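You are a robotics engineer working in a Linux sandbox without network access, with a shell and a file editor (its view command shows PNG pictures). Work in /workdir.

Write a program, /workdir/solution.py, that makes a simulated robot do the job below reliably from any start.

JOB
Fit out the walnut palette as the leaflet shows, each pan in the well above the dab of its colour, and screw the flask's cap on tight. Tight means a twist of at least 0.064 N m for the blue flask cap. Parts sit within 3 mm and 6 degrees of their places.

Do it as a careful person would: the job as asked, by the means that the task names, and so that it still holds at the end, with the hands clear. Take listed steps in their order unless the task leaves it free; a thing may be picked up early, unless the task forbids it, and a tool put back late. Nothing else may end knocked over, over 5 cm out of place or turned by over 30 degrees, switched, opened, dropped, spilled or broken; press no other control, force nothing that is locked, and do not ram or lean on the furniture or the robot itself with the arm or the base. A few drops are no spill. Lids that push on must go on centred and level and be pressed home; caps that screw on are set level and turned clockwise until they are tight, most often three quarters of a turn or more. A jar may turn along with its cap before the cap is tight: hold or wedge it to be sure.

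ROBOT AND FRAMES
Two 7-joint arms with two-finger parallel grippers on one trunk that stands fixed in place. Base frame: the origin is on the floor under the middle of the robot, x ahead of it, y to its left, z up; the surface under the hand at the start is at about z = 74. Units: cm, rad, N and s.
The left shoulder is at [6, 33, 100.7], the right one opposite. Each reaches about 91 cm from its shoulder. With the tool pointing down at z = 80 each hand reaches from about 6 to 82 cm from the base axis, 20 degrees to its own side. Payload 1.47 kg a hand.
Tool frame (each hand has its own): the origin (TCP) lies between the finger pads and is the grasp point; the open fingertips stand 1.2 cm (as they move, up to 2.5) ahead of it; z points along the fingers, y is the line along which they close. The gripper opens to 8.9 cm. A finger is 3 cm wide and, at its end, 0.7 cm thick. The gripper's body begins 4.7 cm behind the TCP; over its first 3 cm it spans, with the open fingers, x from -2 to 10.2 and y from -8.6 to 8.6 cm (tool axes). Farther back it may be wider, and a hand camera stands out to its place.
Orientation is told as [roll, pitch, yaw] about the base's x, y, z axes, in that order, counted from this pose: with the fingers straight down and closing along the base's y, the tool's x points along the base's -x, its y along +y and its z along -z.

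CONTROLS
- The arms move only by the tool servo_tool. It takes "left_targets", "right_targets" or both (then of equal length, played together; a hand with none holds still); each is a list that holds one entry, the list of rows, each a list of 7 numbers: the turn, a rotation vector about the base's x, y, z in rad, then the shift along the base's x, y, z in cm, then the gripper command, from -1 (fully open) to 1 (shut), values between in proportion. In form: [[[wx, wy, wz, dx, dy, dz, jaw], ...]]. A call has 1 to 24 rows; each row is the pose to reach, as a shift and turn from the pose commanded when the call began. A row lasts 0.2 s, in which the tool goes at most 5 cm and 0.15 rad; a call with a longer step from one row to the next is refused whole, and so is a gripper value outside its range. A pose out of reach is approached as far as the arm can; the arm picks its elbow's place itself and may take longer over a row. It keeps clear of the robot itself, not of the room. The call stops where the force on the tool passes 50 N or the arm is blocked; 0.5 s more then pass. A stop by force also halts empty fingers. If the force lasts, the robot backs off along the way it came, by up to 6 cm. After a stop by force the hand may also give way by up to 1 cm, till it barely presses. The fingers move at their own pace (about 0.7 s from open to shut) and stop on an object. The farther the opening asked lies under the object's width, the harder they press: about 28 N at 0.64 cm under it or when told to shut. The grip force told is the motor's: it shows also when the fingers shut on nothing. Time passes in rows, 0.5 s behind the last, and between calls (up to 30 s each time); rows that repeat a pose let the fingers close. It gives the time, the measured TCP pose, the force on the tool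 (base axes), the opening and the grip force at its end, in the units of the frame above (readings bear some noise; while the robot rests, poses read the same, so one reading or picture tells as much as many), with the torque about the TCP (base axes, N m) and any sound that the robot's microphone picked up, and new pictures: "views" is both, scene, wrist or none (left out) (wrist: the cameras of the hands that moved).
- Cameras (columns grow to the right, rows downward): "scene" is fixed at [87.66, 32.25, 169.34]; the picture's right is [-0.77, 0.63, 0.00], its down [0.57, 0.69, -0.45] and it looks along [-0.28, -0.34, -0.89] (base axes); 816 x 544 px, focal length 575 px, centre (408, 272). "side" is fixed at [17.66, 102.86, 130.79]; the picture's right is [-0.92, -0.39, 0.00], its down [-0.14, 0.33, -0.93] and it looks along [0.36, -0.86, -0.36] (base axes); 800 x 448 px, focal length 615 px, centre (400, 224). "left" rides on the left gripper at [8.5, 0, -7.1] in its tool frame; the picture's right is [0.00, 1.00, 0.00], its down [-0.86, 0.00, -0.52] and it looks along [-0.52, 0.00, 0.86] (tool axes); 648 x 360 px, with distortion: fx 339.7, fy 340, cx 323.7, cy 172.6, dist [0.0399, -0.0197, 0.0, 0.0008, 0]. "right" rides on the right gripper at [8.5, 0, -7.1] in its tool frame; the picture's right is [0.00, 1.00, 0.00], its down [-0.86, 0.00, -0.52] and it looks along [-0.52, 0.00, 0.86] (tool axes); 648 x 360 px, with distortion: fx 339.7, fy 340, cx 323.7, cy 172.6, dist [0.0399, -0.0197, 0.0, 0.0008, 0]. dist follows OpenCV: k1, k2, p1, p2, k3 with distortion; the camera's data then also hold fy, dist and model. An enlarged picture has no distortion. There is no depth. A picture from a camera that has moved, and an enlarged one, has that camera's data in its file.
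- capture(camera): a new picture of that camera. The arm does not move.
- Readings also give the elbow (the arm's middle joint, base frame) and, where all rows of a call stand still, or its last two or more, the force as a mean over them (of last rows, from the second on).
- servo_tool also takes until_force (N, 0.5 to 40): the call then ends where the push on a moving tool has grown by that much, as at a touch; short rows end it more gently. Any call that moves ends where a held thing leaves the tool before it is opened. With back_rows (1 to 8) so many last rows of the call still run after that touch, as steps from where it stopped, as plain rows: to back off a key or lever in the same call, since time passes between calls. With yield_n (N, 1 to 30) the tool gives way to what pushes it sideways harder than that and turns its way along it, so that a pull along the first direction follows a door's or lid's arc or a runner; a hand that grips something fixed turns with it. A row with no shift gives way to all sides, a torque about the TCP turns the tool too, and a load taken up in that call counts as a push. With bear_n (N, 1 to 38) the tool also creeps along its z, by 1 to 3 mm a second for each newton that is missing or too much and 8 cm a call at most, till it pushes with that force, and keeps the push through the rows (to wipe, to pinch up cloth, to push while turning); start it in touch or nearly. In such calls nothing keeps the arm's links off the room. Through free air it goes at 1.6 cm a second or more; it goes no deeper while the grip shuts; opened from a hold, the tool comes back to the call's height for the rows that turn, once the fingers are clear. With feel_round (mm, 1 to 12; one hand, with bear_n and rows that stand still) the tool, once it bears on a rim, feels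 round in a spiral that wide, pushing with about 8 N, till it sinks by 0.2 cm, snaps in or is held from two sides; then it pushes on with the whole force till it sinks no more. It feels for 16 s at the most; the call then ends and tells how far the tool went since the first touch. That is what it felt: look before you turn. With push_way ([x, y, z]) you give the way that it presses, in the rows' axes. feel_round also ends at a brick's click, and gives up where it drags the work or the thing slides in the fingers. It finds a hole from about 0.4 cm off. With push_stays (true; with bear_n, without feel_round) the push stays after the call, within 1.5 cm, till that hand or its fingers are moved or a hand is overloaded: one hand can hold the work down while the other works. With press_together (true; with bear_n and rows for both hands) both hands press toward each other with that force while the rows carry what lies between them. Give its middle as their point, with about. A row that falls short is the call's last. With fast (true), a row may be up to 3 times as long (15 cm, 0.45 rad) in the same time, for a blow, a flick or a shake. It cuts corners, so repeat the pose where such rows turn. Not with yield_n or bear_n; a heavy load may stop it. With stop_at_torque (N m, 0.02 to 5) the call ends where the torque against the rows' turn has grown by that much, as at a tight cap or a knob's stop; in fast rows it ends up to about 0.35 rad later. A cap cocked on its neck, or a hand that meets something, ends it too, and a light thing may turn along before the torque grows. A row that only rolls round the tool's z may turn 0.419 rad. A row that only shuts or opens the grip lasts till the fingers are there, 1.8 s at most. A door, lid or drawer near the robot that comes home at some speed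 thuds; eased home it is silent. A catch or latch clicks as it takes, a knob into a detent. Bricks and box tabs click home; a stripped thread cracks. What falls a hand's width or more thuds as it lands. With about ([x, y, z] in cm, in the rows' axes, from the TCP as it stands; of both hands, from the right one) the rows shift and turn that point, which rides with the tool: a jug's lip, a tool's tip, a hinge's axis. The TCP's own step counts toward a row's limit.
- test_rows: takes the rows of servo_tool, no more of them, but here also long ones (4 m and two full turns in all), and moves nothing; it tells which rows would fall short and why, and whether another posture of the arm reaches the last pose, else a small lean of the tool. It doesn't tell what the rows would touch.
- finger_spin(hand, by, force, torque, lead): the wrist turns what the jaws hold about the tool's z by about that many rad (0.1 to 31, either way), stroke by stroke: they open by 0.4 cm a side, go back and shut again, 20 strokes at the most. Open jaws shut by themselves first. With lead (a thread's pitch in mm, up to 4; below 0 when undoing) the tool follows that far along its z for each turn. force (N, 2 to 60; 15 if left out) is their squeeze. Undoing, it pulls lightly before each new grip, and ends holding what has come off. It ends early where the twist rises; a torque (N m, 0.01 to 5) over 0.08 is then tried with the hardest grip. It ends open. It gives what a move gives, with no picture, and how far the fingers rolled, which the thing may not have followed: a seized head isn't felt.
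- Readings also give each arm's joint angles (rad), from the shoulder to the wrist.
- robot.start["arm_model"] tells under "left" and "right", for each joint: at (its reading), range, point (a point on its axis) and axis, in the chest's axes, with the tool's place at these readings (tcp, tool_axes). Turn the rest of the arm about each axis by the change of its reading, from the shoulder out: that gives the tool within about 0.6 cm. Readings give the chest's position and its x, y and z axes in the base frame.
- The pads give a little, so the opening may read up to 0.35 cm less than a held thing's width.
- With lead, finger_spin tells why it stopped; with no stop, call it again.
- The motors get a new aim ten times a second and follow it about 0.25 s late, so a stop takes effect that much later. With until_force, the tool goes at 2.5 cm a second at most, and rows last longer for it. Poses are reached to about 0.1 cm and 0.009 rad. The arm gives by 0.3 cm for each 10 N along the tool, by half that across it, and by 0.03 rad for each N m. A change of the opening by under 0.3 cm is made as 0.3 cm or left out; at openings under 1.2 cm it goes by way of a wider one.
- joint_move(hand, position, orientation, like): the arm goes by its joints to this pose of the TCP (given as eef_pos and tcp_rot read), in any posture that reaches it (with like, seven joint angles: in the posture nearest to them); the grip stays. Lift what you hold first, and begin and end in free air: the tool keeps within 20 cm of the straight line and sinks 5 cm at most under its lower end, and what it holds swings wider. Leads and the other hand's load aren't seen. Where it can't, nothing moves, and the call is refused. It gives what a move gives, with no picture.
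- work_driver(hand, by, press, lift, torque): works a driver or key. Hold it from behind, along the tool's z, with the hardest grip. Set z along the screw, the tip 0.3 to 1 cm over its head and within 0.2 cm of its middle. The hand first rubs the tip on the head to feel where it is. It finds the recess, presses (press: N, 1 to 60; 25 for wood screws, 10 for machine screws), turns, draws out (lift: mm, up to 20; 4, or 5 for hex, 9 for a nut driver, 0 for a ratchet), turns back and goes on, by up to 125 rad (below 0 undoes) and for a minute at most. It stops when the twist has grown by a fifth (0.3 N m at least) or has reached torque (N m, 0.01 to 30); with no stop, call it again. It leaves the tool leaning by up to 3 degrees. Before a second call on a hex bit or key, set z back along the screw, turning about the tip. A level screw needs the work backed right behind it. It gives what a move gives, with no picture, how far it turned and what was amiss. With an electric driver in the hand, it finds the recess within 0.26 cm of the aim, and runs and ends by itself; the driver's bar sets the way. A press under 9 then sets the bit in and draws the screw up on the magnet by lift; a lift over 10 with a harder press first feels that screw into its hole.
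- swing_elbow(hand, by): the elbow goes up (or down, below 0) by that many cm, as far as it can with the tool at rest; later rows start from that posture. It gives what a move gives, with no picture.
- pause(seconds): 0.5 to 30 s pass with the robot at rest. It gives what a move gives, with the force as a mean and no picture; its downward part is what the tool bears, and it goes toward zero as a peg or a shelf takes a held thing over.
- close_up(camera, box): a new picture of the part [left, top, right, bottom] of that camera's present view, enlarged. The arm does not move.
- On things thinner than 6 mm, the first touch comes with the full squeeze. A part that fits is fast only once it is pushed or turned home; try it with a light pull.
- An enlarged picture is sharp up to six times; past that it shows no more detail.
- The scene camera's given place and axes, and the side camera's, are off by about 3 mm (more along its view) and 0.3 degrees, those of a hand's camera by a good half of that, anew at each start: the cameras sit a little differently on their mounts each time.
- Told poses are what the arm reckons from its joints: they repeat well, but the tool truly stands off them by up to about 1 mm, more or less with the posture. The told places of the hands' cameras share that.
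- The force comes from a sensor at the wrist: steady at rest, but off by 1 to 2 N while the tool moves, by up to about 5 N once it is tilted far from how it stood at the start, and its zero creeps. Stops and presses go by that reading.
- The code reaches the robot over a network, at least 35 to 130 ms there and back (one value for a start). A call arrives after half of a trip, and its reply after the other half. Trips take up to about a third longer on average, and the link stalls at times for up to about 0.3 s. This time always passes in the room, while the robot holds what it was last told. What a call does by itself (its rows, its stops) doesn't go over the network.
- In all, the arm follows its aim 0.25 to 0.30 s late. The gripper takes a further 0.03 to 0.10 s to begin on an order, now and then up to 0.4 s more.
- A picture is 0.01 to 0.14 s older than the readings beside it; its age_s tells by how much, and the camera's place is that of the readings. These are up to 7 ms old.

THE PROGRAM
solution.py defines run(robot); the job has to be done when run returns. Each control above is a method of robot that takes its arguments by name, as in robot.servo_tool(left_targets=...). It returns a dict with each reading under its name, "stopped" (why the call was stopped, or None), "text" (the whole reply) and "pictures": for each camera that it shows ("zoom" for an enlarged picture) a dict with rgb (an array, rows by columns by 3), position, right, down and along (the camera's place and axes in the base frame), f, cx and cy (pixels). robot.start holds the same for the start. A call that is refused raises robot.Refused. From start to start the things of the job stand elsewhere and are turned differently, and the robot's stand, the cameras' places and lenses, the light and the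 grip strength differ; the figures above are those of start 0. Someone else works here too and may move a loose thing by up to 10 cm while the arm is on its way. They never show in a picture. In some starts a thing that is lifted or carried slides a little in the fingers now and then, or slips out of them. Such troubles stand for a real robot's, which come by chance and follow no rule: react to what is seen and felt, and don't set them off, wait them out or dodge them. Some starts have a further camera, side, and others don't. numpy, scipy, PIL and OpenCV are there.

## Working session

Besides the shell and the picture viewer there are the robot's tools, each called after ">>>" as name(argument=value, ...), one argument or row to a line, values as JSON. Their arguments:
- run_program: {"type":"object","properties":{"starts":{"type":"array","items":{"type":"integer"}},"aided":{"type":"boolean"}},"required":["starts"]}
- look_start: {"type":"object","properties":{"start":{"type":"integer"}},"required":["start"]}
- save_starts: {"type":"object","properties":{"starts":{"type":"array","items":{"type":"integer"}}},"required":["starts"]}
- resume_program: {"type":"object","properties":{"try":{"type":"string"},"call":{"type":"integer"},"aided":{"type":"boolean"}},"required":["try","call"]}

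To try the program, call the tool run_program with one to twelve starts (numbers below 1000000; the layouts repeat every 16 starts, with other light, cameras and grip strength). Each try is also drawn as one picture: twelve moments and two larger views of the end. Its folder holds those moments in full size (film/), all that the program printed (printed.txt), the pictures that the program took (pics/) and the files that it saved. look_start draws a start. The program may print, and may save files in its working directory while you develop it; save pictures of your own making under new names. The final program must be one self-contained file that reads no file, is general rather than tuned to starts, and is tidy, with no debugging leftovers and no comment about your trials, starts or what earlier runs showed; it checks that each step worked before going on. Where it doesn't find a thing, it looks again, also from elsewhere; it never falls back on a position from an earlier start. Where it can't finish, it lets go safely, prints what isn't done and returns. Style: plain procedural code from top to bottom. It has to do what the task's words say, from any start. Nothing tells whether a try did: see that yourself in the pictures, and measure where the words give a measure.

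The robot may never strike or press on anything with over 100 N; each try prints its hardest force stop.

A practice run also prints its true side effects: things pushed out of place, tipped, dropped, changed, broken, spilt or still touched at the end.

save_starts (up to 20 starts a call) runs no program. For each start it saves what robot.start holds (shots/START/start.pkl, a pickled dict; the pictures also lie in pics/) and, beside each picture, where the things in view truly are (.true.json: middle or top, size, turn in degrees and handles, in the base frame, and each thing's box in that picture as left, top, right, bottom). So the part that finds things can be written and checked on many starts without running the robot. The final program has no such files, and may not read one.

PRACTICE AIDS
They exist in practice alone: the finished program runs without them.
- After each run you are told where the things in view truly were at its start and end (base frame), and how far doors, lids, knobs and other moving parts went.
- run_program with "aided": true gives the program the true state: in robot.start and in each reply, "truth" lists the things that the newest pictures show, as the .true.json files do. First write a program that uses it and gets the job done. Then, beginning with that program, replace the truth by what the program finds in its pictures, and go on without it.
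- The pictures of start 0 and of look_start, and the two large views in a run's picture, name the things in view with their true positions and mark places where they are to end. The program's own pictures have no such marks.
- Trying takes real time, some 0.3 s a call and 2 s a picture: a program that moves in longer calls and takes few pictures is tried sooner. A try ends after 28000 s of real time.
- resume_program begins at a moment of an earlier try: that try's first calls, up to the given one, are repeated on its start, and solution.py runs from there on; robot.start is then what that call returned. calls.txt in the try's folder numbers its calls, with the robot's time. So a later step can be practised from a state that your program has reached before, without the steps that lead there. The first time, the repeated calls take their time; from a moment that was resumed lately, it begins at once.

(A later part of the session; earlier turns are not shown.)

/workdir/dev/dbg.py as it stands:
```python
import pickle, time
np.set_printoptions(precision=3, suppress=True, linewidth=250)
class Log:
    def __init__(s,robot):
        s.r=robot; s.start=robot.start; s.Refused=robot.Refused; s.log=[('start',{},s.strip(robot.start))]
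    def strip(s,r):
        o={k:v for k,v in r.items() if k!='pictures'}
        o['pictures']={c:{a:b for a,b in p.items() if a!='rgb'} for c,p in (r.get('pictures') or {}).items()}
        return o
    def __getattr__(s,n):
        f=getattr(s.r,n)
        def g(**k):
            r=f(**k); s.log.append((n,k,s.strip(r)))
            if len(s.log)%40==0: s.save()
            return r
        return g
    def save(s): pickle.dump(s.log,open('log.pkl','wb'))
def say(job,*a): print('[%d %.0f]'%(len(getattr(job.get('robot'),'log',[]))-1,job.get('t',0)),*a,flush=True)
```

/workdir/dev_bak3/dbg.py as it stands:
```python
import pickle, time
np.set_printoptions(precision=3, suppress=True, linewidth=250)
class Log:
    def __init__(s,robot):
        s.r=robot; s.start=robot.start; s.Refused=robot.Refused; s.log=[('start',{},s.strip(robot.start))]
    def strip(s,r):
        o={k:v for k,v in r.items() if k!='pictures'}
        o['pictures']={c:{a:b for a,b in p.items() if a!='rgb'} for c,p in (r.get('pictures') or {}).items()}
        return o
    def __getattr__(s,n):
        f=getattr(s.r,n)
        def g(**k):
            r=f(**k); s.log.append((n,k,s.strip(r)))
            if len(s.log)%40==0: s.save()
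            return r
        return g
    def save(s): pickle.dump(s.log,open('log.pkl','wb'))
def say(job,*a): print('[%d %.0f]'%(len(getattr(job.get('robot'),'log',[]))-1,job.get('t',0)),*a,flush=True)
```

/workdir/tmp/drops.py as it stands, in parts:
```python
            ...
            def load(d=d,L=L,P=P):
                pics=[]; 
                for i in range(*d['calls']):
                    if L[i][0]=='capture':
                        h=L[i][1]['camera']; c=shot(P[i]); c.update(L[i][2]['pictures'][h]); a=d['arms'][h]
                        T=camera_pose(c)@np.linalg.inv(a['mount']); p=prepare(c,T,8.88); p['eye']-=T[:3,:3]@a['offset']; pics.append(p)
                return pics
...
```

>>> run_program(
  starts=[15,41,45,33,36,34,43,37],
  aided=true,
)

```text
start 15: the program ran to its end; ended at 907 s after 523 calls; force stops 0; side effects: none; picture: runs/018_start15/film.png
truly, at the start (base frame, cm): walnut palette middle [47.8, -10.8, 75.0], turned 164.0 degrees; yellow whole pan middle [58.0, 26.4, 74.6], turned 73.0 degrees; orange whole pan middle [48.4, 8.6, 74.6], turned -157.0 degrees; red whole pan middle [54.2, 4.9, 74.6], turned 88.0 degrees; pink whole pan middle [60.4, 18.3, 74.6], turned -129.0 degrees; purple whole pan middle [68.6, -2.6, 74.6], turned -125.0 degrees; green whole pan middle [75.8, 8.4, 74.6], turned -125.0 degrees; teal whole pan middle [35.9, 18.2, 74.6], turned 123.0 degrees; blue whole pan middle [65.7, -14.7, 74.6], turned -145.0 degrees; brown whole pan middle [43.9, 6.0, 74.6], turned -29.0 degrees; black whole pan middle [61.7, 8.4, 74.6], turned -120.0 degrees; china mixing dish middle [71.8, -10.3, 74.7], turned -6.0 degrees; blotting sponge middle [47.5, -38.0, 75.1], turned -89.0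 degrees; steel water cup middle [69.7, -32.7, 75.6], turned 163.0 degrees; water flask middle [65.7, -24.7, 77.2], turned 176.0 degrees; travel brush middle [64.3, -49.8, 74.6], turned -33.0 degrees
truly, at the end (base frame, cm): walnut palette middle [47.8, -10.8, 75.0], turned 164.0 degrees; yellow whole pan middle [57.2, -14.9, 76.2], turned -16.0 degrees; orange whole pan middle [54.9, -14.2, 76.2], turned 164.0 degrees; red whole pan middle [52.4, -13.5, 76.2], turned -16.0 degrees; pink whole pan middle [50.1, -12.8, 76.2], turned 164.0 degrees; purple whole pan middle [47.6, -12.1, 76.2], turned 164.0 degrees; green whole pan middle [58.9, -9.3, 76.2], turned 164.0 degrees; teal whole pan middle [56.5, -8.6, 76.2], turned 164.0 degrees; blue whole pan middle [54.1, -7.9, 76.2], turned 164.0 degrees; brown whole pan middle [51.7, -7.2, 76.2], turned -16.0 degrees; black whole pan middle [49.3, -6.5, 76.2], turned 164.0 degrees; china mixing dish middle [44.3, -7.6, 76.3], turned -16.0 degrees; blotting sponge middle [42.2, -14.7, 76.3], turned -16.0 degrees; steel water cup middle [39.4, -4.7, 76.8], turned -170.0 degrees; water flask middle [37.4, -11.6, 77.8], turned 165.0 degrees; travel brush middle [51.2, -18.0, 76.2], turned 164.0 degrees

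start 41: the program ran to its end; ended at 832 s after 498 calls; force stops 0; side effects: none; picture: runs/018_start41/film.png
truly, at the start (base frame, cm): walnut palette middle [56.0, -6.7, 75.0], turned -89.0 degrees; yellow whole pan middle [69.2, 6.1, 74.6], turned -18.0 degrees; orange whole pan middle [57.8, 10.8, 74.6], turned 46.0 degrees; red whole pan middle [57.9, 22.2, 74.6], turned 40.0 degrees; pink whole pan middle [50.2, 34.0, 74.6], turned -150.0 degrees; purple whole pan middle [32.3, 15.5, 74.6], turned 99.0 degrees; green whole pan middle [48.4, 15.4, 74.6], turned -156.0 degrees; teal whole pan middle [42.3, 14.4, 74.6], turned 124.0 degrees; blue whole pan middle [38.4, 20.6, 74.6], turned -150.0 degrees; brown whole pan middle [35.6, -6.7, 74.6], turned -100.0 degrees; black whole pan middle [43.3, -2.2, 74.6], turned 116.0 degrees; china mixing dish middle [57.9, -30.0, 74.7], turned -162.0 degrees; blotting sponge middle [77.0, -28.0, 75.1], turned -157.0 degrees; steel water cup middle [68.6, -41.2, 75.6], turned -142.0 degrees; water flask middle [40.7, -28.3, 77.2], turned -129.0 degrees; travel brush middle [67.9, -16.9, 74.6], turned 103.0 degrees
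truly, at the end (base frame, cm): walnut palette middle [56.0, -6.7, 75.0], turned -89.0 degrees; yellow whole pan middle [57.2, 3.5, 76.2], turned -89.0 degrees; orange whole pan middle [57.2, 1.0, 76.2], turned 91.0 degrees; red whole pan middle [57.2, -1.5, 76.2], turned 91.0 degrees; pink whole pan middle [57.3, -4.0, 76.2], turned 91.0 degrees; purple whole pan middle [57.3, -6.5, 76.2], turned 91.0 degrees; green whole pan middle [51.3, 3.4, 76.2], turned -89.0 degrees; teal whole pan middle [51.4, 0.9, 76.2], turned 91.0 degrees; blue whole pan middle [51.4, -1.6, 76.2], turned -89.0 degrees; brown whole pan middle [51.5, -4.1, 76.2], turned -89.0 degrees; black whole pan middle [51.6, -6.6, 76.2], turned 91.0 degrees; china mixing dish middle [54.0, -11.1, 76.3], turned -89.0 degrees; blotting sponge middle [61.4, -11.0, 76.3], turned -89.0 degrees; steel water cup middle [52.7, -16.6, 76.8], turned -97.0 degrees; water flask middle [59.9, -16.5, 77.8], turned -88.0 degrees; travel brush middle [61.9, -1.6, 76.2], turned -89.0 degrees

start 45: the program ran to its end; ended at 805 s after 501 calls; force stops 0; side effects: none; picture: runs/018_start45/film.png
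truly, at the start (base frame, cm): walnut palette middle [60.6, -11.9, 75.0], turned 173.0 degrees; yellow whole pan middle [37.0, 16.7, 74.6], turned 33.0 degrees; orange whole pan middle [64.6, 12.9, 74.6], turned -79.0 degrees; red whole pan middle [68.0, 5.1, 74.6], turned 83.0 degrees; pink whole pan middle [60.1, 1.4, 74.6], turned -118.0 degrees; purple whole pan middle [50.7, 11.3, 74.6], turned 28.0 degrees; green whole pan middle [47.9, -27.2, 74.6], turned -106.0 degrees; teal whole pan middle [56.3, 16.4, 74.6], turned 90.0 degrees; blue whole pan middle [75.3, 11.6, 74.6], turned -119.0 degrees; brown whole pan middle [43.7, -0.2, 74.6], turned 95.0 degrees; black whole pan middle [31.6, 3.8, 74.6], turned -31.0 degrees; china mixing dish middle [37.5, -19.9, 74.7], turned -14.0 degrees; blotting sponge middle [58.1, -50.5, 75.1], turned 70.0 degrees; steel water cup middle [29.9, -35.2, 75.6], turned 40.0 degrees; water flask middle [49.5, -55.3, 77.2], turned 49.0 degrees; travel brush middle [56.6, -35.0, 74.6], turned -136.0 degrees
truly, at the end (base frame, cm): walnut palette middle [60.7, -11.9, 75.0], turned 173.0 degrees; yellow whole pan middle [70.6, -14.5, 76.2], turned 173.0 degrees; orange whole pan middle [68.1, -14.1, 76.2], turned 173.0 degrees; red whole pan middle [65.7, -13.8, 76.2], turned -7.0 degrees; pink whole pan middle [63.2, -13.5, 76.2], turned 173.0 degrees; purple whole pan middle [60.7, -13.2, 76.2], turned -7.0 degrees; green whole pan middle [71.4, -8.7, 76.2], turned 173.0 degrees; teal whole pan middle [68.9, -8.4, 76.2], turned -7.0 degrees; blue whole pan middle [66.4, -8.1, 76.2], turned 173.0 degrees; brown whole pan middle [64.0, -7.8, 76.2], turned -7.0 degrees; black whole pan middle [61.5, -7.5, 76.2], turned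 -7.0 degrees; china mixing dish middle [56.7, -9.2, 76.3], turned -7.0 degrees; blotting sponge middle [55.8, -16.6, 76.3], turned 173.0 degrees; steel water cup middle [51.4, -7.2, 76.8], turned 83.0 degrees; water flask middle [50.5, -14.4, 77.8], turned 174.0 degrees; travel brush middle [65.0, -18.4, 76.2], turned 173.0 degrees

start 33: the program ran to its end; ended at 927 s after 546 calls; force stops 0; side effects: none; picture: runs/018_start33/film.png
truly, at the start (base frame, cm): walnut palette middle [43.2, -17.2, 75.0], turned -179.0 degrees; yellow whole pan middle [37.0, 1.9, 74.6], turned 118.0 degrees; orange whole pan middle [49.0, 24.1, 74.6], turned 16.0 degrees; red whole pan middle [39.9, 8.7, 74.6], turned 4.0 degrees; pink whole pan middle [54.3, 3.0, 74.6], turned 57.0 degrees; purple whole pan middle [68.8, -13.3, 74.6], turned 8.0 degrees; green whole pan middle [48.9, 16.1, 74.6], turned -41.0 degrees; teal whole pan middle [59.8, -8.0, 74.6], turned -70.0 degrees; blue whole pan middle [72.1, 18.1, 74.6], turned 119.0 degrees; brown whole pan middle [49.9, 8.5, 74.6], turned 75.0 degrees; black whole pan middle [68.0, 11.2, 74.6], turned -148.0 degrees; china mixing dish middle [54.7, -46.0, 74.7], turned 168.0 degrees; blotting sponge middle [44.8, -35.9, 75.1], turned -129.0 degrees; steel water cup middle [75.7, -48.6, 75.6], turned 72.0 degrees; water flask middle [57.4, -32.0, 77.2], turned -4.0 degrees; travel brush middle [68.9, -35.2, 74.6], turned 120.0 degrees
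truly, at the end (base frame, cm): walnut palette middle [43.1, -17.2, 75.0], turned -179.0 degrees; yellow whole pan middle [53.3, -18.4, 76.2], turned 1.0 degrees; orange whole pan middle [50.9, -18.4, 76.2], turned -179.0 degrees; red whole pan middle [48.3, -18.5, 76.2], turned 0.0 degrees; pink whole pan middle [45.9, -18.5, 76.2], turned 1.0 degrees; purple whole pan middle [43.4, -18.5, 76.2], turned 1.0 degrees; green whole pan middle [53.3, -12.6, 76.2], turned 1.0 degrees; teal whole pan middle [50.8, -12.7, 76.2], turned 1.0 degrees; blue whole pan middle [48.3, -12.7, 76.2], turned 1.0 degrees; brown whole pan middle [45.8, -12.7, 76.2], turned 1.0 degrees; black whole pan middle [43.3, -12.7, 76.2], turned -179.0 degrees; china mixing dish middle [38.9, -15.2, 76.3], turned -179.0 degrees; blotting sponge middle [38.9, -22.6, 76.3], turned -179.0 degrees; steel water cup middle [33.3, -13.8, 76.8], turned 118.0 degrees; water flask middle [33.4, -21.0, 77.8], turned 1.0 degrees; travel brush middle [48.2, -23.1, 76.2], turned -179.0 degrees

start 36: the program ran to its end; ended at 763 s after 455 calls; force stops 0; side effects: none; picture: runs/018_start36/film.png
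truly, at the start (base frame, cm): walnut palette middle [60.4, -16.4, 75.0], turned -88.0 degrees; yellow whole pan middle [68.3, 20.2, 74.6], turned 18.0 degrees; orange whole pan middle [53.1, 1.7, 74.6], turned -11.0 degrees; red whole pan middle [72.0, 5.7, 74.6], turned -79.0 degrees; pink whole pan middle [44.8, -25.1, 74.6], turned -1.0 degrees; purple whole pan middle [59.8, 17.3, 74.6], turned -161.0 degrees; green whole pan middle [53.4, 22.5, 74.6], turned -18.0 degrees; teal whole pan middle [62.5, 8.8, 74.6], turned 126.0 degrees; blue whole pan middle [34.0, 7.7, 74.6], turned 147.0 degrees; brown whole pan middle [75.2, -15.1, 74.6], turned -57.0 degrees; black whole pan middle [38.3, 0.8, 74.6], turned 105.0 degrees; china mixing dish middle [42.2, -33.2, 74.7], turned 20.0 degrees; blotting sponge middle [73.8, -26.9, 75.1], turned -177.0 degrees; steel water cup middle [59.9, -54.5, 75.6], turned -180.0 degrees; water flask middle [49.7, -46.3, 77.2], turned -7.0 degrees; travel brush middle [64.4, -40.9, 74.6], turned 116.0 degrees
truly, at the end (base frame, cm): walnut palette middle [60.4, -16.4, 75.0], turned -88.0 degrees; yellow whole pan middle [61.4, -6.2, 76.2], turned -88.0 degrees; orange whole pan middle [61.4, -8.7, 76.2], turned -88.0 degrees; red whole pan middle [61.5, -11.2, 76.2], turned -89.0 degrees; pink whole pan middle [61.6, -13.7, 76.2], turned 92.0 degrees; purple whole pan middle [61.7, -16.2, 76.2], turned 92.0 degrees; green whole pan middle [55.6, -6.3, 76.2], turned -88.0 degrees; teal whole pan middle [55.6, -8.9, 76.2], turned 92.0 degrees; blue whole pan middle [55.8, -11.3, 76.2], turned 92.0 degrees; brown whole pan middle [55.8, -13.8, 76.2], turned 92.0 degrees; black whole pan middle [55.9, -16.4, 76.2], turned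 92.0 degrees; china mixing dish middle [58.4, -20.7, 76.3], turned 92.0 degrees; blotting sponge middle [65.8, -20.6, 76.3], turned -88.0 degrees; steel water cup middle [57.1, -26.3, 76.8], turned -176.0 degrees; water flask middle [64.3, -26.1, 77.8], turned 92.0 degrees; travel brush middle [66.3, -11.1, 76.2], turned -88.0 degrees

start 34: the program ran to its end; ended at 1159 s after 705 calls; force stops 0; side effects: none; picture: runs/018_start34/film.png
truly, at the start (base frame, cm): walnut palette middle [62.5, -6.6, 75.0], turned -93.0 degrees; yellow whole pan middle [46.0, 18.6, 74.6], turned 129.0 degrees; orange whole pan middle [48.8, 4.7, 74.6], turned 43.0 degrees; red whole pan middle [61.1, 14.8, 74.6], turned -158.0 degrees; pink whole pan middle [82.2, 9.2, 74.6], turned 84.0 degrees; purple whole pan middle [54.0, 10.7, 74.6], turned -20.0 degrees; green whole pan middle [55.6, 29.8, 74.6], turned 60.0 degrees; teal whole pan middle [54.5, 19.3, 74.6], turned -5.0 degrees; blue whole pan middle [73.2, 21.5, 74.6], turned 68.0 degrees; brown whole pan middle [63.4, 20.1, 74.6], turned -96.0 degrees; black whole pan middle [49.3, -8.2, 74.6], turned 29.0 degrees; china mixing dish middle [35.0, -22.8, 74.7], turned -44.0 degrees; blotting sponge middle [74.0, -26.4, 75.1], turned -144.0 degrees; steel water cup middle [61.0, -44.8, 75.6], turned -72.0 degrees; water flask middle [62.2, -34.6, 77.2], turned -118.0 degrees; travel brush middle [61.0, -24.2, 74.6], turned 13.0 degrees
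truly, at the end (base frame, cm): walnut palette middle [62.5, -6.6, 75.0], turned -93.0 degrees; yellow whole pan middle [64.3, 3.5, 76.2], turned 87.0 degrees; orange whole pan middle [64.2, 1.0, 76.2], turned 87.0 degrees; red whole pan middle [64.1, -1.5, 76.2], turned -93.0 degrees; pink whole pan middle [63.9, -4.0, 76.2], turned 87.0 degrees; purple whole pan middle [63.8, -6.5, 76.2], turned 87.0 degrees; green whole pan middle [58.5, 3.8, 76.2], turned 87.0 degrees; teal whole pan middle [58.4, 1.3, 76.2], turned -93.0 degrees; blue whole pan middle [58.3, -1.2, 76.2], turned 87.0 degrees; brown whole pan middle [58.1, -3.7, 76.2], turned -93.0 degrees; black whole pan middle [58.0, -6.2, 76.2], turned 87.0 degrees; china mixing dish middle [60.1, -10.8, 76.3], turned -93.0 degrees; blotting sponge middle [67.6, -11.2, 76.3], turned -93.0 degrees; steel water cup middle [58.5, -16.2, 76.8], turned -24.0 degrees; water flask middle [65.7, -16.6, 77.8], turned -92.0 degrees; travel brush middle [68.7, -1.7, 76.2], turned -94.0 degrees

start 43: the program ran to its end; ended at 790 s after 477 calls; force stops 0; side effects: none; picture: runs/018_start43/film.png
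truly, at the start (base frame, cm): walnut palette middle [48.8, 4.6, 75.0], turned 10.0 degrees; yellow whole pan middle [57.7, 19.4, 74.6], turned 118.0 degrees; orange whole pan middle [67.5, -0.2, 74.6], turned 135.0 degrees; red whole pan middle [41.4, 27.9, 74.6], turned 95.0 degrees; pink whole pan middle [57.7, 28.1, 74.6], turned 91.0 degrees; purple whole pan middle [42.2, 42.5, 74.6], turned 40.0 degrees; green whole pan middle [69.5, 6.7, 74.6], turned -134.0 degrees; teal whole pan middle [63.1, 19.0, 74.6], turned 96.0 degrees; blue whole pan middle [38.3, 32.9, 74.6], turned 25.0 degrees; brown whole pan middle [59.5, 35.6, 74.6], turned -66.0 degrees; black whole pan middle [74.8, 10.6, 74.6], turned 153.0 degrees; china mixing dish middle [52.7, -31.0, 74.7], turned 83.0 degrees; blotting sponge middle [68.5, -25.4, 75.1], turned -57.0 degrees; steel water cup middle [70.7, -13.2, 75.6], turned -2.0 degrees; water flask middle [50.1, -12.7, 77.2], turned -28.0 degrees; travel brush middle [80.2, -25.4, 74.6], turned -48.0 degrees
truly, at the end (base frame, cm): walnut palette middle [48.8, 4.6, 75.0], turned 10.0 degrees; yellow whole pan middle [38.6, 4.1, 76.2], turned -169.0 degrees; orange whole pan middle [41.0, 4.5, 76.2], turned 11.0 degrees; red whole pan middle [43.4, 5.0, 76.2], turned 10.0 degrees; pink whole pan middle [45.9, 5.4, 76.2], turned 10.0 degrees; purple whole pan middle [48.4, 5.9, 76.2], turned 10.0 degrees; green whole pan middle [39.6, -1.6, 76.2], turned -170.0 degrees; teal whole pan middle [42.0, -1.1, 76.2], turned 10.0 degrees; blue whole pan middle [44.5, -0.8, 76.2], turned 10.0 degrees; brown whole pan middle [47.0, -0.2, 76.2], turned -170.0 degrees; black whole pan middle [49.4, 0.2, 76.2], turned -170.0 degrees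; china mixing dish middle [53.4, 3.4, 76.3], turned -169.0 degrees; blotting sponge middle [52.0, 10.7, 76.3], turned 10.0 degrees; steel water cup middle [59.1, 2.9, 76.8], turned 11.0 degrees; water flask middle [57.8, 10.1, 77.8], turned 11.0 degrees; travel brush middle [42.5, 9.6, 76.2], turned 11.0 degrees

start 37: the program ran to its end; ended at 749 s after 460 calls; force stops 0; side effects: none; picture: runs/018_start37/film.png
truly, at the start (base frame, cm): walnut palette middle [45.4, 5.8, 75.0], turned 37.0 degrees; yellow whole pan middle [61.8, 25.4, 74.6], turned -177.0 degrees; orange whole pan middle [58.7, 36.2, 74.6], turned 4.0 degrees; red whole pan middle [60.3, 43.9, 74.6], turned -33.0 degrees; pink whole pan middle [56.9, 28.0, 74.6], turned 74.0 degrees; purple whole pan middle [70.2, 17.0, 74.6], turned 27.0 degrees; green whole pan middle [71.4, 8.1, 74.6], turned 86.0 degrees; teal whole pan middle [76.2, 37.5, 74.6], turned -149.0 degrees; blue whole pan middle [39.6, 26.0, 74.6], turned 114.0 degrees; brown whole pan middle [70.8, 36.4, 74.6], turned 160.0 degrees; black whole pan middle [44.7, 23.4, 74.6], turned 144.0 degrees; china mixing dish middle [44.4, -23.1, 74.7], turned -48.0 degrees; blotting sponge middle [55.2, -27.7, 75.1], turned -101.0 degrees; steel water cup middle [66.5, -5.8, 75.6], turned -166.0 degrees; water flask middle [61.8, -32.7, 77.2], turned 80.0 degrees; travel brush middle [76.4, -27.8, 74.6], turned -65.0 degrees
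truly, at the end (base frame, cm): walnut palette middle [45.5, 5.8, 75.0], turned 37.0 degrees; yellow whole pan middle [36.5, 0.7, 76.2], turned -144.0 degrees; orange whole pan middle [38.5, 2.2, 76.2], turned 36.0 degrees; red whole pan middle [40.5, 3.7, 76.2], turned -143.0 degrees; pink whole pan middle [42.6, 5.2, 76.2], turned 37.0 degrees; purple whole pan middle [44.5, 6.7, 76.2], turned 37.0 degrees; green whole pan middle [40.0, -3.9, 76.2], turned 36.0 degrees; teal whole pan middle [42.0, -2.4, 76.2], turned -143.0 degrees; blue whole pan middle [44.0, -0.9, 76.2], turned 37.0 degrees; brown whole pan middle [46.0, 0.6, 76.2], turned 37.0 degrees; black whole pan middle [48.0, 2.1, 76.2], turned 37.0 degrees; china mixing dish middle [50.2, 6.7, 76.3], turned 37.0 degrees; blotting sponge middle [45.7, 12.6, 76.3], turned -143.0 degrees; steel water cup middle [55.4, 8.9, 76.8], turned -129.0 degrees; water flask middle [51.1, 14.6, 77.8], turned 37.0 degrees; travel brush middle [37.6, 7.5, 76.2], turned 37.0 degrees
```

```bash
cd /workdir && python3 tmp/summ.py 018 150; ls runs/018_start34
```

```text
== 018_start15
  tries  relays 2
   [51 124] no grip [0.05 0.04 0.02]
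   [72 159] FALLEN purple 4 score 1.05 at [77.15 1.33 74.70] up [-0.00 -0.01 1. ] on palette [-24.79 -19.72 0.68] from [68.61 -2.74 74.59 ]
   [503 872 fingers rolled: 12.025 | strokes: 6 | stopped: the twist at the wrist rose to th
   All parts are in and the cap is tight.
== 018_start33
  tries  relays 0
   [64 127] no grip [ 0.03 -0.00 -0.02]
   [87 162] FALLEN pink 4 score 0.94 at [52.89 -2.29 74.59] up [0. 0. 1.] on palette [ -9.88 -14.70 0.56] from [54.32 2.8 74.59]
   [347 556] stop right row 1 (right hand): the held thing left the tool;  [ 44.88 -35.81 78.43] [ 44.81 -35.82 78.47] [-0.05 0.09 -0.01 2.54 -0.01 0.50 
   [350 559] FAILED sponge True
   [377 604] FALLEN sponge 4 score 1.10 at [ 37.88 -32.93 75.09] up [-0.01 -0.00 1. ] on palette [ 5.48 15.71 1.17] from [ 37.96 -32.97 76.21 ]
   [439 704] SEATED brush [-0.15 0.02 0.02] [-0. -0.05 -0.00] [0.75 1. ]
   [504 856 fingers rolled: 12.374 | strokes: 7 | stopped: the twist at the wrist rose to th
   [523 883] SEATED brush [ 0.27 -0.03 -0.00] [-0. 0.00 0.01 ] [0.80 2.87]
   [523 883] REDO brush
   [544 918] FALLEN brush 4 score 0.87 at [ 48.28 -23.14 76.16] up [ 0. -0. 1.] on palette [-5.00 6.02 2.08] from [ 48.50 -23.11 75.64]
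   All parts are in and the cap is tight.
== 018_start34
  tries cap15 relays 1
   [43 106] stop right row 8 (right hand): the held thing left the tool;  [60.74 -1.11 81.51] [63.89 -6.51 81.51] [ 0.66 0.72 -0.18 1.45 0.14 0.97 1.67]
   [43 106] FAILED purple False
   [67 147] FALLEN purple 4 score 0.94 at [58.89 2.03 76.70] up [ 0.16 -0.20 0.96] on palette [-8.39 -4.22 2.62] from [60.73 -1.11 79.51 ]
   [67 147] PLAN purple left RESCUE cost 2.96 [58.91 2.18] [52.97 11.97] lean 0.17 0.15 w 1.9
   [104 229] FALLEN purple 4 score 0.93 at [52.93 11.96 74.58] up [ 0. -0. 1.] on palette [-18.08 -10.69 0.61 ] from [53.00 11.99 74.84]
   [553 893] FAILED cap True
   [579 936] FALLEN cap 4 score 1.03 at [ 61.92 -27.13 74.77] up [ 0. -0. 1.] on palette [20.50 0.59 0.66] from [ 61.99 -26.94 74.83 ]
   [641 998] FAILED cap True
   [667 1041] FALLEN cap 4 score 1.06 at [ 61.98 -27.10 74.87] up [-0.01 0.00 1. ] on palette [20.47 0.63 0.74] from [ 62.04 -26.92 74.84 ]
   [687 1128 fingers rolled: 12.27 | strokes: 7 | stopped: the twist at the wrist rose to the
   All parts are in and the cap is tight.
== 018_start36
  tries  relays 1
   [437 732 fingers rolled: 11.694 | strokes: 6 | stopped: the twist at the wrist rose to th
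   All parts are in and the cap is tight.
== 018_start37
  tries cap2 relays 1
   [440 716 fingers rolled: 12.182 | strokes: 7 | stopped: the twist at the wrist rose to th
   All parts are in and the cap is tight.
== 018_start41
  tries cap2 relays 1
   [109 205] no grip [ 0.03 0.09 -0.01]
   [130 233] FALLEN orange 4 score 1.01 at [63.58 10.82 74.59 ] up [-0. 0. 1.] on palette [-17.39 7.82 0.46] from [57.80 10.62 74.59 ]
   [478 798 fingers rolled: 12.444 | strokes: 7 | stopped: the twist at the wrist rose to th
   [497 825] SEATED teal [-0.11 0.13 -0.01] [-0.01 0.01 -0.00] [0.77 3. ]
   All parts are in and the cap is tight.
== 018_start43
  tries  relays 0
   [204 329] no grip [ 0.02 -0.01 0.04]
   [227 364] FALLEN blue 4 score 0.94 at [45.87 31.13 74.58] up [0. 0. 1.] on palette [ 1.94 26.56 0.57 ] from [38.32 32.85 74.58]
   [458 762 fingers rolled: 12.374 | strokes: 6 | stopped: the twist at the wrist rose to th
   All parts are in and the cap is tight.
== 018_start45
  tries cap3 relays 2
   [225 369] no grip [ 0.00 0.04 -0.00]
   [246 404] FALLEN blue 4 score 1.05 at [68.31 9.82 74.84] up [-0.01 -0.01 1. ] on palette [ -4.87 -22.48 0.83] from [75.37 11.54 74.58]
   [483 776 fingers rolled: 12.392 | strokes: 6 | stopped: the twist at the wrist rose to th
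   All parts are in and the cap is tight.
calls.txt
film
film.png
log.pkl
pics
printed.txt
solution.py
```

```bash
cd /workdir && for s in 34 45 37 41 15 43; do echo == $s; sed -n '/PLAN cap/,$p' runs/018_start$s/printed.txt | grep -E 'PLAN|neck|insert|closed|line|over cap' | sed -E 's/ +/ /g' | cut -c1-170 | awk 'NR<=24'; done
```

```text
== 34
[497 836] PLAN cap right final cost 1.36 [ 51.834 -29.865] [ 65.49 -16.537] lean 0.01 0.01 w 2.5
[502 844] hover cap right merit 0.89 moved [-0.024 -0.051 -0.002] [ 0.019 0.155 0.049 2.257 -0.005 0.73 0.066]
[506 851] closed 2.49 27.9 [-0.03 0.006 -0.019]
[510 856] over cap True [0.96 0.283] [0.009 0.009 0.006] [0.898] slid [ 0.036 0.004 -0.032 -0. 0. 0. ]
[511 856] neck [9.818 3.718 6.471]
[514 858] line [-0.058 -0.005 -0.15 ] [-0.004 0.002 -0.001] held [ 0.059 -0.009 2.857] [0.912] [0.953 0.246] 74.02
[516 862] insert cap (-0.03, 0) left 0.45 0.45
[520 864] line [ 0.062 -0.096 -0.106] [ 0.004 -0.001 -0.002] held [ 0.058 -0.01 2.85 ] [0.925] [0.95 0.243] 74.02
[522 867] insert cap (-0.1, 0) left 0.51 0.51
[526 869] line [ 0.107 -0.099 -0.073] [-0.003 0.004 -0.002] held [ 0.07 -0.03 2.856] [0.915] [0.951 0.243] 74.01
[528 872] insert cap (0.04, 0) left 0.48 0.48
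[532 874] line [ 0.055 -0.006 -0.131] [ 0.005 0.001 -0.002] held [ 0.073 -0.001 2.862] [0.929] [0.957 0.243] 74.03
[534 877] insert cap (-0.03, -0.08) left 0.47 0.47
[538 879] line [ 0.095 -0.034 -0.125] [ 0.004 0. -0.002] held [ 0.053 -0.019 2.863] [0.939] [0.953 0.24 ] 74.01
[540 882] insert cap (-0.03, 0.08) left 0.47 0.47
[544 884] line [ 0.056 -0.063 -0.129] [ 0.004 0.001 -0.003] held [ 0.071 -0.01 2.855] [0.919] [0.961 0.243] 74.02
[546 887] insert cap (-0.17, 0) left 0.47 0.47
[550 889] line [ 0.09 -0.05 -0.131] [ 0.004 0. -0.002] held [0.088 0.007 2.847] [0.926] [0.957 0.242] 74.03
[552 892] insert cap (0.11, 0) left 0.45 0.45
[579 936] PLAN cap right final cost 1.36 [ 62.076 -27.116] [ 65.64 -16.61] lean 0.01 0.01 w 2.5
[584 947] hover cap right merit 0.88 moved [-0.259 0.01 -0.002] [ 0.091 0.457 0.016 1.815 -0.012 0.867 0.063]
[588 954] closed 2.49 27.9 [-0.027 0.006 0.011]
[592 959] over cap True [0.952 0.288] [-0.142 0.079 -0.034] [0.919] slid [ 0. 0.005 -0.061 -0. -0. 0. ]
[593 959] neck [9.774 3.75 6.465]
== 45
[451 694] PLAN cap right final cost 1.37 [ 39.222 -31.94 ] [ 50.483 -14.424] lean 0.01 0.01 w 2.5
[456 701] hover cap right merit 0.87 moved [ 0.04 -0.132 -0.003] [ 0.031 -0.241 0.002 2.707 -0.002 0.675 -0.744]
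[460 708] closed 2.48 28.1 [ 0.008 -0.008 0.031]
[464 712] over cap True [0.975 0.169] [ 0.094 0.029 -0.068] [0.963] slid [-0.074 -0.078 -0.145 0. 0. -0. ]
[465 712] neck [9.788 3.748 6.472]
[468 714] line [-0.048 -0.108 -0.122] [ 0.001 0.002 -0.002] held [-0.093 0.006 2.948] [0.97] [0.971 0.14 ] 74.01
[470 717] insert cap (-0.03, 0) left 0.40 0.40
[474 718] line [-0.021 0.046 -0.141] [ 0.002 -0.003 -0.001] held [-0.103 -0.039 2.969] [0.951] [0.961 0.143] 74.00
[476 721] insert cap (-0.1, 0) left 0.42 0.42
[480 723] line [-0.091 0.044 -0.12 ] [ 0.002 -0.002 0.001] held [-0.083 0.002 2.96 ] [0.967] [0.973 0.161] 73.98
[482 726] insert cap (0.04, 0) left -0.08 -0.08
== 37
[396 600] PLAN cap right relay cost 1.68 [73.993 -1.182] [62. 0.] lean 0.20 0.20 w 2.5
[401 609] hover cap right merit 0.88 moved [-0.266 0.153 -0.001] [ 0.386 1.045 0.068 0.862 0.012 1.052 -0.375]
[405 616] closed 2.48 28.0 [-0.018 -0.053 -0.027]
[413 625] PLAN cap left final cost 1.36 [61.945 0.134] [50.82 14.672] lean 0.01 0.01 w 2.5
[419 636] hover cap left merit 0.88 moved [ 0.285 -0.063 0. ] [ 0.538 0.744 -0.009 1.346 0.005 1.052 -0.291]
[423 643] closed 2.48 27.8 [-0.03 -0.042 -0.029]
[427 648] over cap True [0.938 0.22 ] [0.274 0.03 0.016] [0.959] slid [-0.099 0.112 0.034 0. -0. -0. ]
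[428 648] neck [9.79 3.745 6.458]
[431 650] line [ 0.041 0.032 -0.043] [ 0.003 0.006 -0. ] held [-0.159 -0.01 2.814] [0.96] [0.947 0.143] 74.08
[433 653] insert cap (-0.03, 0) left 0.42 0.42
[437 655] line [-0.098 0.017 -0.159] [-0.003 -0. -0. ] held [-0.148 -0.005 2.814] [0.982] [0.938 0.143] 74.06
[439 658] insert cap (-0.1, 0) left -0.11 -0.11
== 41
[452 711] PLAN cap right final cost 1.37 [ 50.181 -33.645] [ 59.858 -16.659] lean 0.01 0.01 w 2.5
[457 717] hover cap right merit 0.85 moved [-0.037 0.042 -0.003] [-0.012 0.103 0. 2.323 0. 0.712 -0.066]
[461 724] closed 2.50 25.8 [ 0.016 -0.016 0.021]
[465 729] over cap True [0.956 0.274] [ 0.019 -0.003 -0.005] [0.927] slid [-0.259 0.008 -0.162 0. -0. 0. ]
[466 729] neck [9.806 3.693 6.469]
[469 731] line [-0.036 -0.012 -0.152] [-0. 0.004 0.006] held [-0.216 -0.012 2.96 ] [0.927] [0.951 0.24 ] 73.88
[471 734] insert cap (-0.03, 0) left 0.50 0.50
[475 736] line [-0.095 0.004 -0.029] [ 0.002 -0.003 -0.005] held [-0.21 -0.012 2.965] [0.931] [0.956 0.23 ] 73.91
[477 740] insert cap (-0.1, 0) left -0.10 -0.10
== 15
[483 796] PLAN cap right final cost 1.36 [ 65.747 -40.283] [ 37.468 -11.649] lean 0.01 0.01 w 2.5
[488 803] hover cap right merit 0.89 moved [ 0.009 -0.024 -0.002] [-0.11 0.576 -0.017 1.625 0.012 0.942 -0.942]
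[492 810] closed 2.48 27.8 [ 0.033 -0.033 0.011]
[496 817] over cap True [0.973 0.163] [-0.025 -0.019 0.01 ] [0.982] slid [-0.104 -0.098 -0.063 0. -0. -0. ]
[497 817] neck [9.804 3.739 6.463]
[500 819] line [-0.086 0.002 -0.143] [-0. 0.001 0.002] held [-0.145 -0.002 2.897] [0.976] [0.972 0.142] 74.01
[502 823] insert cap (-0.03, 0) left -0.05 -0.05
== 43
[437 672] PLAN cap right final cost 1.45 [ 55.505 -19.473] [57.841 10.047] lean 0.01 0.01 w 2.5
[443 687] hover cap right merit 0.87 moved [-0.005 0.158 0.003] [0.26 0.305 0.005 2.044 0.003 0.791 1.812]
[447 694] closed 2.48 27.5 [ 0. -0.015 -0.009]
[451 700] over cap True [0.917 0.166] [0.048 0.074 0.014] [0.823] slid [-0.005 0.082 -0.01 -0. 0. 0. ]
[452 700] neck [9.771 3.666 6.443]
[455 702] line [-0.015 0.053 -0.089] [-0.002 -0.004 -0.001] held [-0.071 0.002 2.848] [0.895] [0.939 0.141] 74.03
[457 705] insert cap (-0.03, 0) left -0.03 -0.03
```

```bash
cd /workdir && sed -n '/PLAN cap/,$p' runs/018_start34/printed.txt | grep -E 'PLAN|neck|insert|closed|line|over cap|SEATED flask' | sed -E 's/ +/ /g' | cut -c1-150 | awk 'NR>24'; grep 'SEATED flask' runs/018_start34/printed.txt; cat dev/off.py; python3 - <<'EOF'
import pickle,numpy as np
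L=pickle.load(open('/workdir/runs/018_start34/log.pkl','rb'))
for i in range(508,556):
    n,k,r=L[i]
    t=[x for x in (r.get('truth') or []) if 'flask' in str(x.get('name'))]
    print(i,n,r.get('right_eef_pos'),r.get('right_contact_force'),r.get('right_moment'),(r.get('stopped') or '')[:30],[ (x.get('middle'),x.get('turn')) for x in t] if n=='capture' else '')
print([x for x in L[511][2]['truth'] if 'flask' in x['name']])
EOF
```

```text
[596 961] line [ 0.019 0.007 -0.099] [ 0. 0.001 -0.002] held [ 0.056 -0.014 2.893] [0.938] [0.955 0.244] 74.06
[598 964] insert cap (-0.03, 0) left 0.41 0.41
[602 966] line [ 0.09 -0.081 -0.152] [-0.001 0.003 -0.002] held [ 0.028 -0.002 2.889] [0.94] [0.953 0.246] 74.02
[604 970] insert cap (-0.1, 0) left 0.47 0.47
[608 971] line [ 0.092 -0.096 -0.03 ] [-0.002 0.003 0.007] held [ 0.025 -0.01 2.883] [0.93] [0.956 0.245] 74.01
[610 975] insert cap (0.04, 0) left 0.47 0.47
[614 976] line [ 0.074 -0.115 -0.05 ] [ 0.005 -0. 0.007] held [ 0.037 -0.014 2.875] [0.957] [0.958 0.244] 74.02
[617 978] line [ 0.046 0.08 -0.024] [-0.004 0.004 -0.002] held [ 0.012 -0.003 2.886] [0.952] [0.958 0.241] 74.02
[619 981] insert cap (-0.03, -0.08) left 0.46 0.46
[623 983] line [ 0.036 -0.075 -0.042] [ 0.003 0. -0.002] held [ 0.024 -0.024 2.876] [0.935] [0.951 0.241] 74.02
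[625 986] insert cap (-0.03, 0.08) left 0.48 0.48
[629 988] line [ 0.088 -0.041 -0.094] [ 0.002 0.001 -0.002] held [ 0.038 -0.005 2.876] [0.949] [0.955 0.243] 74.05
[631 991] insert cap (-0.17, 0) left 0.44 0.44
[635 993] line [ 0.122 -0.084 -0.036] [ 0.001 0.001 -0.002] held [ 0.026 -0.025 2.884] [0.94] [0.957 0.242] 74.04
[638 994] line [-0.076 0.004 -0.047] [-0. 0.001 -0.001] held [ 0.007 -0.023 2.898] [0.957] [0.949 0.24 ] 74.03
[640 998] insert cap (0.11, 0) left 0.44 0.44
[667 1041] PLAN cap right final cost 1.36 [ 62.123 -27.033] [ 65.642 -16.599] lean 0.01 0.01 w 2.5
[672 1053] hover cap right merit 0.89 moved [-0.248 -0.019 -0.001] [ 0.079 0.459 0.028 1.813 -0.01 0.871 0.056]
[676 1060] closed 2.43 28.3 [-0.005 0.012 0.011]
[680 1064] over cap True [0.95 0.288] [-0.149 0.09 -0.045] [0.927] slid [-0.011 0.001 -0.062 -0. 0. -0. ]
[681 1064] neck [9.775 3.751 6.468]
[684 1067] line [-0.055 0.047 -0.114] [-0.001 -0.002 -0.003] held [ 0.011 -0.011 2.87 ] [0.916] [0.952 0.243] 74.01
[686 1070] insert cap (-0.03, 0) left -0.04 -0.04
[704 1151] SEATED flask [-0.001 0.018 -0.006] [ 0.001 -0.006 -0. ] [0.824 1.369]
[497 836] SEATED flask [-0.008  0.054  0.091] [ 0.005 -0.    -0.001] [0.852 1.   ]
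[704 1151] SEATED flask [-0.001  0.018 -0.006] [ 0.001 -0.006 -0.   ] [0.824 1.369]
import sys,glob,json,pickle,time,os
sys.path.insert(0,'/workdir')
from mont import mont
for f in sorted(glob.glob('/workdir/dev/p[0-9]_*.py')): exec(compile(open(f).read(),f,'exec'))
np.set_printoptions(precision=3,suppress=True,linewidth=200)
def shot(f):
    c=json.load(open(f.replace('.png','.json'))); c['rgb']=cv2.imread(f)[:,:,::-1].copy(); return c
def tool_of(c):
    r,d,a=[np.array(c[k]) for k in('right','down','along')]; s=0.5172; k=np.sqrt(1-s*s)
    T=np.eye(4); T[:3,0]=-k*d-s*a; T[:3,1]=r; T[:3,2]=-s*d+k*a; T[:3,3]=np.array(c['position'])-T[:3,:3]@[8.5,0,-7.1]; return T
def pic(f,w=8.9):
    c=shot(f); p=prepare(c,tool_of(c),w); p['name']=f; p['tool']=tool_of(c); return p
def kindof(n): return 'pan' if 'pan' in n else n.split()[-1]
def truths(run):
    L=pickle.load(open(run+'/log.pkl','rb')); T={}
    for e in L:
        for t in e[2].get('truth') or []:
            n=t['name'].split()[0] if 'pan' in t['name'] else t['name'].split()[-1]
            if n not in T and kindof(t['name']) in SHAPES: T[n]=(kindof(t['name']),level(*t['centre'][:2],t['foot_top_z'][0],np.radians(t['yaw'])))
    return T
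def draw(p,items,s=1,cover=(),crop=None,sp=0.1):
    im=cv2.resize(p['rgb'],None,fx=s,fy=s,interpolation=cv2.INTER_CUBIC).clip(0,255).astype(np.uint8)[:,:,::-1].copy()
    for k,W in items:
        P,_=outline(p,k,W,sp); P=P[in_sight(p,P,cover)]
        for u,v in (project(p,P)+.5)*s-.5: im[int(round(v)),int(round(u))]=(0,255,0)
    if crop is not None:
        u,v=((project(p,crop[0][None])[0])*s).astype(int); a,b=crop[1:]
        im=cv2.copyMakeBorder(im,b,b,a,a,cv2.BORDER_CONSTANT)[max(v,0):max(v,0)+2*b,max(u,0):max(u,0)+2*a]
    return im
def grid(ims,cols,out,s=1):
    h=max(i.shape[0] for i in ims); w=max(i.shape[1] for i in ims); rows=-(-len(ims)//cols); G=np.zeros((rows*h,cols*w,3),np.uint8)
    for n,i in enumerate(ims): G[n//cols*h:n//cols*h+i.shape[0],n%cols*w:n%cols*w+i.shape[1]]=i
    cv2.imwrite(out,cv2.resize(G,None,fx=s,fy=s,interpolation=cv2.INTER_AREA))
exec(open('/workdir/dev/dbg.py').read())
def callpics(run):
    L=pickle.load(open(run+'/log.pkl','rb'))
    fs=sorted([f for f in glob.glob(run+'/pics/*.png') if not os.path.basename(f).startswith('000')],key=lambda f:int(os.path.basename(f).split('_')[0]))
    idx=[i for i,e in enumerate(L) if i and e[2]['pictures']]
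    return L,dict(zip(idx[::-1],fs[::-1]))
import re
class Run:
    def __init__(s,name):
        s.dir='/workdir/runs/'+name; s.L,s.P=callpics(s.dir); s.txt=open(s.dir+'/printed.txt').read().splitlines()
        l=[l for l in s.txt if '] palette [' in l][0]
        m=re.search(r'palette \[(.*?)\] (\S+)',l); s.pal=level(*[float(v) for v in m[1].split()][:2],74,np.radians(float(m[2])))
        st=s.L[0][2]; j={'arms':{h:{} for h in HANDS},'palette':s.pal}; note_readings(j,st)
        s.mount={h:np.linalg.inv(j['arms'][h]['now'])@camera_pose(st['pictures'][h]) for h in HANDS}
        s.err={h:np.eye(4) for h in HANDS}; e=[l for l in s.txt if 'ERRORS' in l]
        s.first=[i for i in sorted(s.P) if i<=int(l[1:].split()[0])]
        if e: u=np.array(eval(e[0].split('ERRORS')[1])); s.err={h:pose(*u[6*k:6*k+6].reshape(2,3)) for k,h in enumerate(HANDS)}
        else: calibrate(j,[s.pic(i) for i in s.first]); s.err={h:j['arms'][h]['error'] for h in HANDS}; s.pal=j['palette']
    def pic(s,i):
        h=s.L[i][1]['camera']; c=shot(s.P[i]); c.update(list(s.L[i][2]['pictures'].values())[0])
        w=[e[2][h+'_width'] for e in s.L[:i] if h+'_width' in e[2]][-1]; C=camera_pose(c)
        p=dict(prepare(c,C@np.linalg.inv(s.mount[h]),w),hand=h,camera=C); move_camera(p,C@s.err[h]@np.linalg.inv(C)); return p
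    def job(s,placed=()):
        job={'placed':{},'palette':s.pal,'seats':dict(POCKETS,**dict(zip(WARM+COOL,WELLS))),'things':[],'held':None,'last':{},'astray':set(),'felt':set(),'strangers':np.zeros(CELLS.shape[:2],bool),'balked':[],'seen':np.zeros(CELLS.shape[:2],int),'bare':np.zeros(CELLS.shape[:2],int)}
        st=s.L[0][2]; job['arms']={h:arm_of(st,h) for h in HANDS}; note_readings(job,st)
        for n in placed: job['placed'][n]=seat_of(job,n)
        return job
    def inspections(s):
        d={}
        for l in s.txt:
            m=re.match(r'\[(\d+) \d+\] SEATED (\w+)',l)
            if m: d.setdefault(int(m[1]),[]).append(m[2])
        for i,names in d.items():
            if len(names)>1: yield sorted(k for k in s.P if k<=i)[-3:],names
508 servo_tool [51.77, -29.93, 86.37] [0.0, 0.0, 0.0] [0.0, -0.01, 0.0]  
509 servo_tool [65.52, -16.55, 86.25] [0.2, -0.5, -0.5] [0.06, 0.02, 0.0]  
510 capture None None None  [(None, None)]
511 capture None None None  [(None, None)]
512 servo_tool [65.55, -16.62, 84.25] [0.2, -0.1, -0.5] [0.02, 0.02, 0.0]  
513 capture None None None  [(None, None)]
514 close_up None None None  
515 servo_tool [65.54, -16.64, 84.14] [0.1, -0.2, -0.4] [0.02, 0.0, 0.0]  
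516 servo_tool [65.61, -16.61, 83.81] [0.1, -0.4, 0.3] [0.03, 0.04, 0.01] stopped in row 6 (right hand): 
517 servo_tool [65.58, -16.61, 84.22] [0.1, -0.2, -0.4] [0.02, 0.01, 0.0]  
518 servo_tool [65.36, -16.54, 84.19] [0.1, -0.1, -0.5] [0.0, 0.0, 0.01]  
519 capture None None None  [(None, None)]
520 close_up None None None  
521 servo_tool [65.38, -16.57, 84.08] [0.1, -0.1, 0.0] [0.01, 0.0, 0.01]  
522 servo_tool [65.44, -16.57, 83.86] [0.0, -0.4, 0.2] [0.04, 0.01, -0.01] stopped in row 6 (right hand): 
523 servo_tool [65.37, -16.65, 84.16] [0.1, -0.3, -0.5] [0.06, -0.01, 0.0]  
524 servo_tool [65.45, -16.55, 84.18] [-0.1, -0.2, -0.4] [0.05, -0.02, 0.0]  
525 capture None None None  [(None, None)]
526 close_up None None None  
527 servo_tool [65.54, -16.58, 84.15] [-0.1, -0.3, -0.3] [0.03, -0.01, 0.0]  
528 servo_tool [65.57, -16.55, 83.83] [0.1, -0.2, 0.1] [0.03, -0.01, 0.0] stopped in row 5 (right hand): 
529 servo_tool [65.52, -16.56, 84.12] [0.1, -0.3, -0.6] [0.05, 0.02, 0.0]  
530 servo_tool [65.45, -16.5, 84.26] [0.2, -0.2, -0.4] [0.03, 0.03, 0.01]  
531 capture None None None  [(None, None)]
532 close_up None None None  
533 servo_tool [65.45, -16.51, 84.25] [0.2, -0.2, -0.8] [0.04, 0.02, 0.01]  
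534 servo_tool [65.48, -16.5, 83.84] [0.2, -0.2, 0.1] [0.02, -0.01, 0.01] stopped in row 6 (right hand): 
535 servo_tool [65.44, -16.49, 84.2] [0.1, 0.0, -0.4] [0.01, 0.01, 0.0]  
536 servo_tool [65.41, -16.65, 84.24] [0.1, -0.4, -0.5] [0.04, 0.0, 0.01]  
537 capture None None None  [(None, None)]
538 close_up None None None  
539 servo_tool [65.4, -16.64, 84.21] [0.1, -0.2, -0.3] [0.02, 0.0, 0.01]  
540 servo_tool [65.54, -16.61, 83.83] [0.2, 0.0, 0.3] [-0.02, 0.01, 0.0] stopped in row 6 (right hand): 
541 servo_tool [65.46, -16.64, 84.21] [0.0, -0.3, -0.6] [0.04, -0.01, 0.0]  
542 servo_tool [65.32, -16.53, 84.24] [0.0, 0.0, -0.4] [-0.01, -0.02, 0.01]  
543 capture None None None  [(None, None)]
544 close_up None None None  
545 servo_tool [65.28, -16.59, 84.1] [0.1, -0.2, -0.2] [0.02, 0.0, 0.0]  
546 servo_tool [65.3, -16.55, 83.83] [-0.1, 0.0, 0.1] [-0.01, -0.01, -0.01] stopped in row 4 (right hand): 
547 servo_tool [65.28, -16.56, 84.22] [-0.1, -0.3, -0.5] [0.04, -0.03, -0.01]  
548 servo_tool [65.54, -16.54, 84.21] [0.2, -0.1, -0.6] [0.01, 0.01, 0.01]  
549 capture None None None  [(None, None)]
550 close_up None None None  
551 servo_tool [65.58, -16.6, 84.12] [0.0, -0.2, -0.5] [0.03, -0.02, 0.0]  
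552 servo_tool [65.64, -16.57, 83.81] [0.0, -0.4, 0.3] [0.03, 0.01, 0.0] stopped in row 5 (right hand): 
553 servo_tool [65.62, -16.58, 84.23] [0.1, 0.0, -0.6] [0.01, 0.0, 0.0]  
554 servo_tool [65.58, -16.59, 85.23] [-0.1, -0.5, -0.8] [0.07, -0.03, -0.01]  
555 servo_tool [61.97, -26.96, 85.23] [0.0, 0.0, 0.0] [0.0, -0.03, 0.0]  
[{'name': 'water flask', 'centre': [65.7, -16.6, 77.8], 'size': [2.4, 4.4, 6.4], 'yaw': -93.0, 'tilt': 0, 'foot_top_z': [74.6, 81.0]}]
```

```bash
cd /workdir && python3 - <<'EOF'
import pickle,numpy as np
L=pickle.load(open('/workdir/runs/018_start34/log.pkl','rb'))
for i in list(range(594,641))+list(range(682,690)):
    n,k,r=L[i]
    if n=='servo_tool' and 'until_force' in k and k['until_force']==3.0 or n=='finger_spin':
        print(i,n,r.get('right_eef_pos'),r.get('right_tcp_rot'),r.get('right_contact_force'),r.get('right_moment'),(r.get('stopped') or '')[:90])
EOF
cat tmp/show.py; python3 tmp/show.py 018_start34 2 514 526 684 704
```

```text
598 servo_tool [65.62, -16.6, 83.84] [0.0, 0.002, 3.091] [0.0, 0.1, 0.1] [-0.02, -0.02, 0.01] stopped in row 6 (right hand): the force on the tool changed by as much as was asked; the 
604 servo_tool [65.43, -16.52, 83.85] [0.009, -0.002, 3.091] [-0.2, 0.5, 0.3] [-0.07, -0.01, 0.0] stopped in row 6 (right hand): the force on the tool changed by as much as was asked; the 
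610 servo_tool [65.66, -16.54, 83.83] [-0.004, -0.005, 3.091] [-0.1, 0.2, 0.3] [-0.03, -0.02, 0.01] stopped in row 5 (right hand): the force on the tool changed by as much as was asked; the 
619 servo_tool [65.61, -16.45, 83.84] [0.009, -0.002, 3.091] [0.0, -0.1, 0.1] [0.0, -0.01, 0.0] stopped in row 5 (right hand): the force on the tool changed by as much as was asked; the 
625 servo_tool [65.53, -16.65, 83.85] [-0.004, -0.005, 3.082] [-0.4, 0.0, 0.2] [-0.01, -0.05, 0.01] stopped in row 5 (right hand): the force on the tool changed by as much as was asked; the 
631 servo_tool [65.39, -16.48, 83.84] [0.009, -0.001, 3.091] [-0.2, 0.3, 0.7] [-0.06, -0.03, 0.01] stopped in row 6 (right hand): the force on the tool changed by as much as was asked; the 
640 servo_tool [65.81, -16.54, 83.85] [0.008, -0.002, 3.082] [-0.1, 0.4, 0.4] [-0.06, 0.0, 0.01] stopped in row 6 (right hand): the force on the tool changed by as much as was asked; the 
686 servo_tool [65.61, -16.59, 83.32] [-0.002, 0.0, 3.091] [-0.6, 0.0, 0.6] [-0.01, -0.03, 0.0] 
687 finger_spin [65.62, -16.62, 82.77] [0.017, -0.012, 3.025] [-0.1, -0.1, 0.0] [0.01, -0.03, 0.0] the twist at the wrist rose to the torque asked for
import sys
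exec(open('/workdir/dev/off.py').read())
L,P=callpics('runs/'+sys.argv[1]); 
ims=[cv2.imread(P[int(i)]) for i in sys.argv[3:]]
ims=[cv2.resize(i,(648,360),interpolation=cv2.INTER_AREA) for i in ims]
for im,i in zip(ims,sys.argv[3:]): cv2.putText(im,i,(5,20),0,0.7,(0,255,0),2)
grid(ims,int(sys.argv[2]),'tmp/o.png')
```

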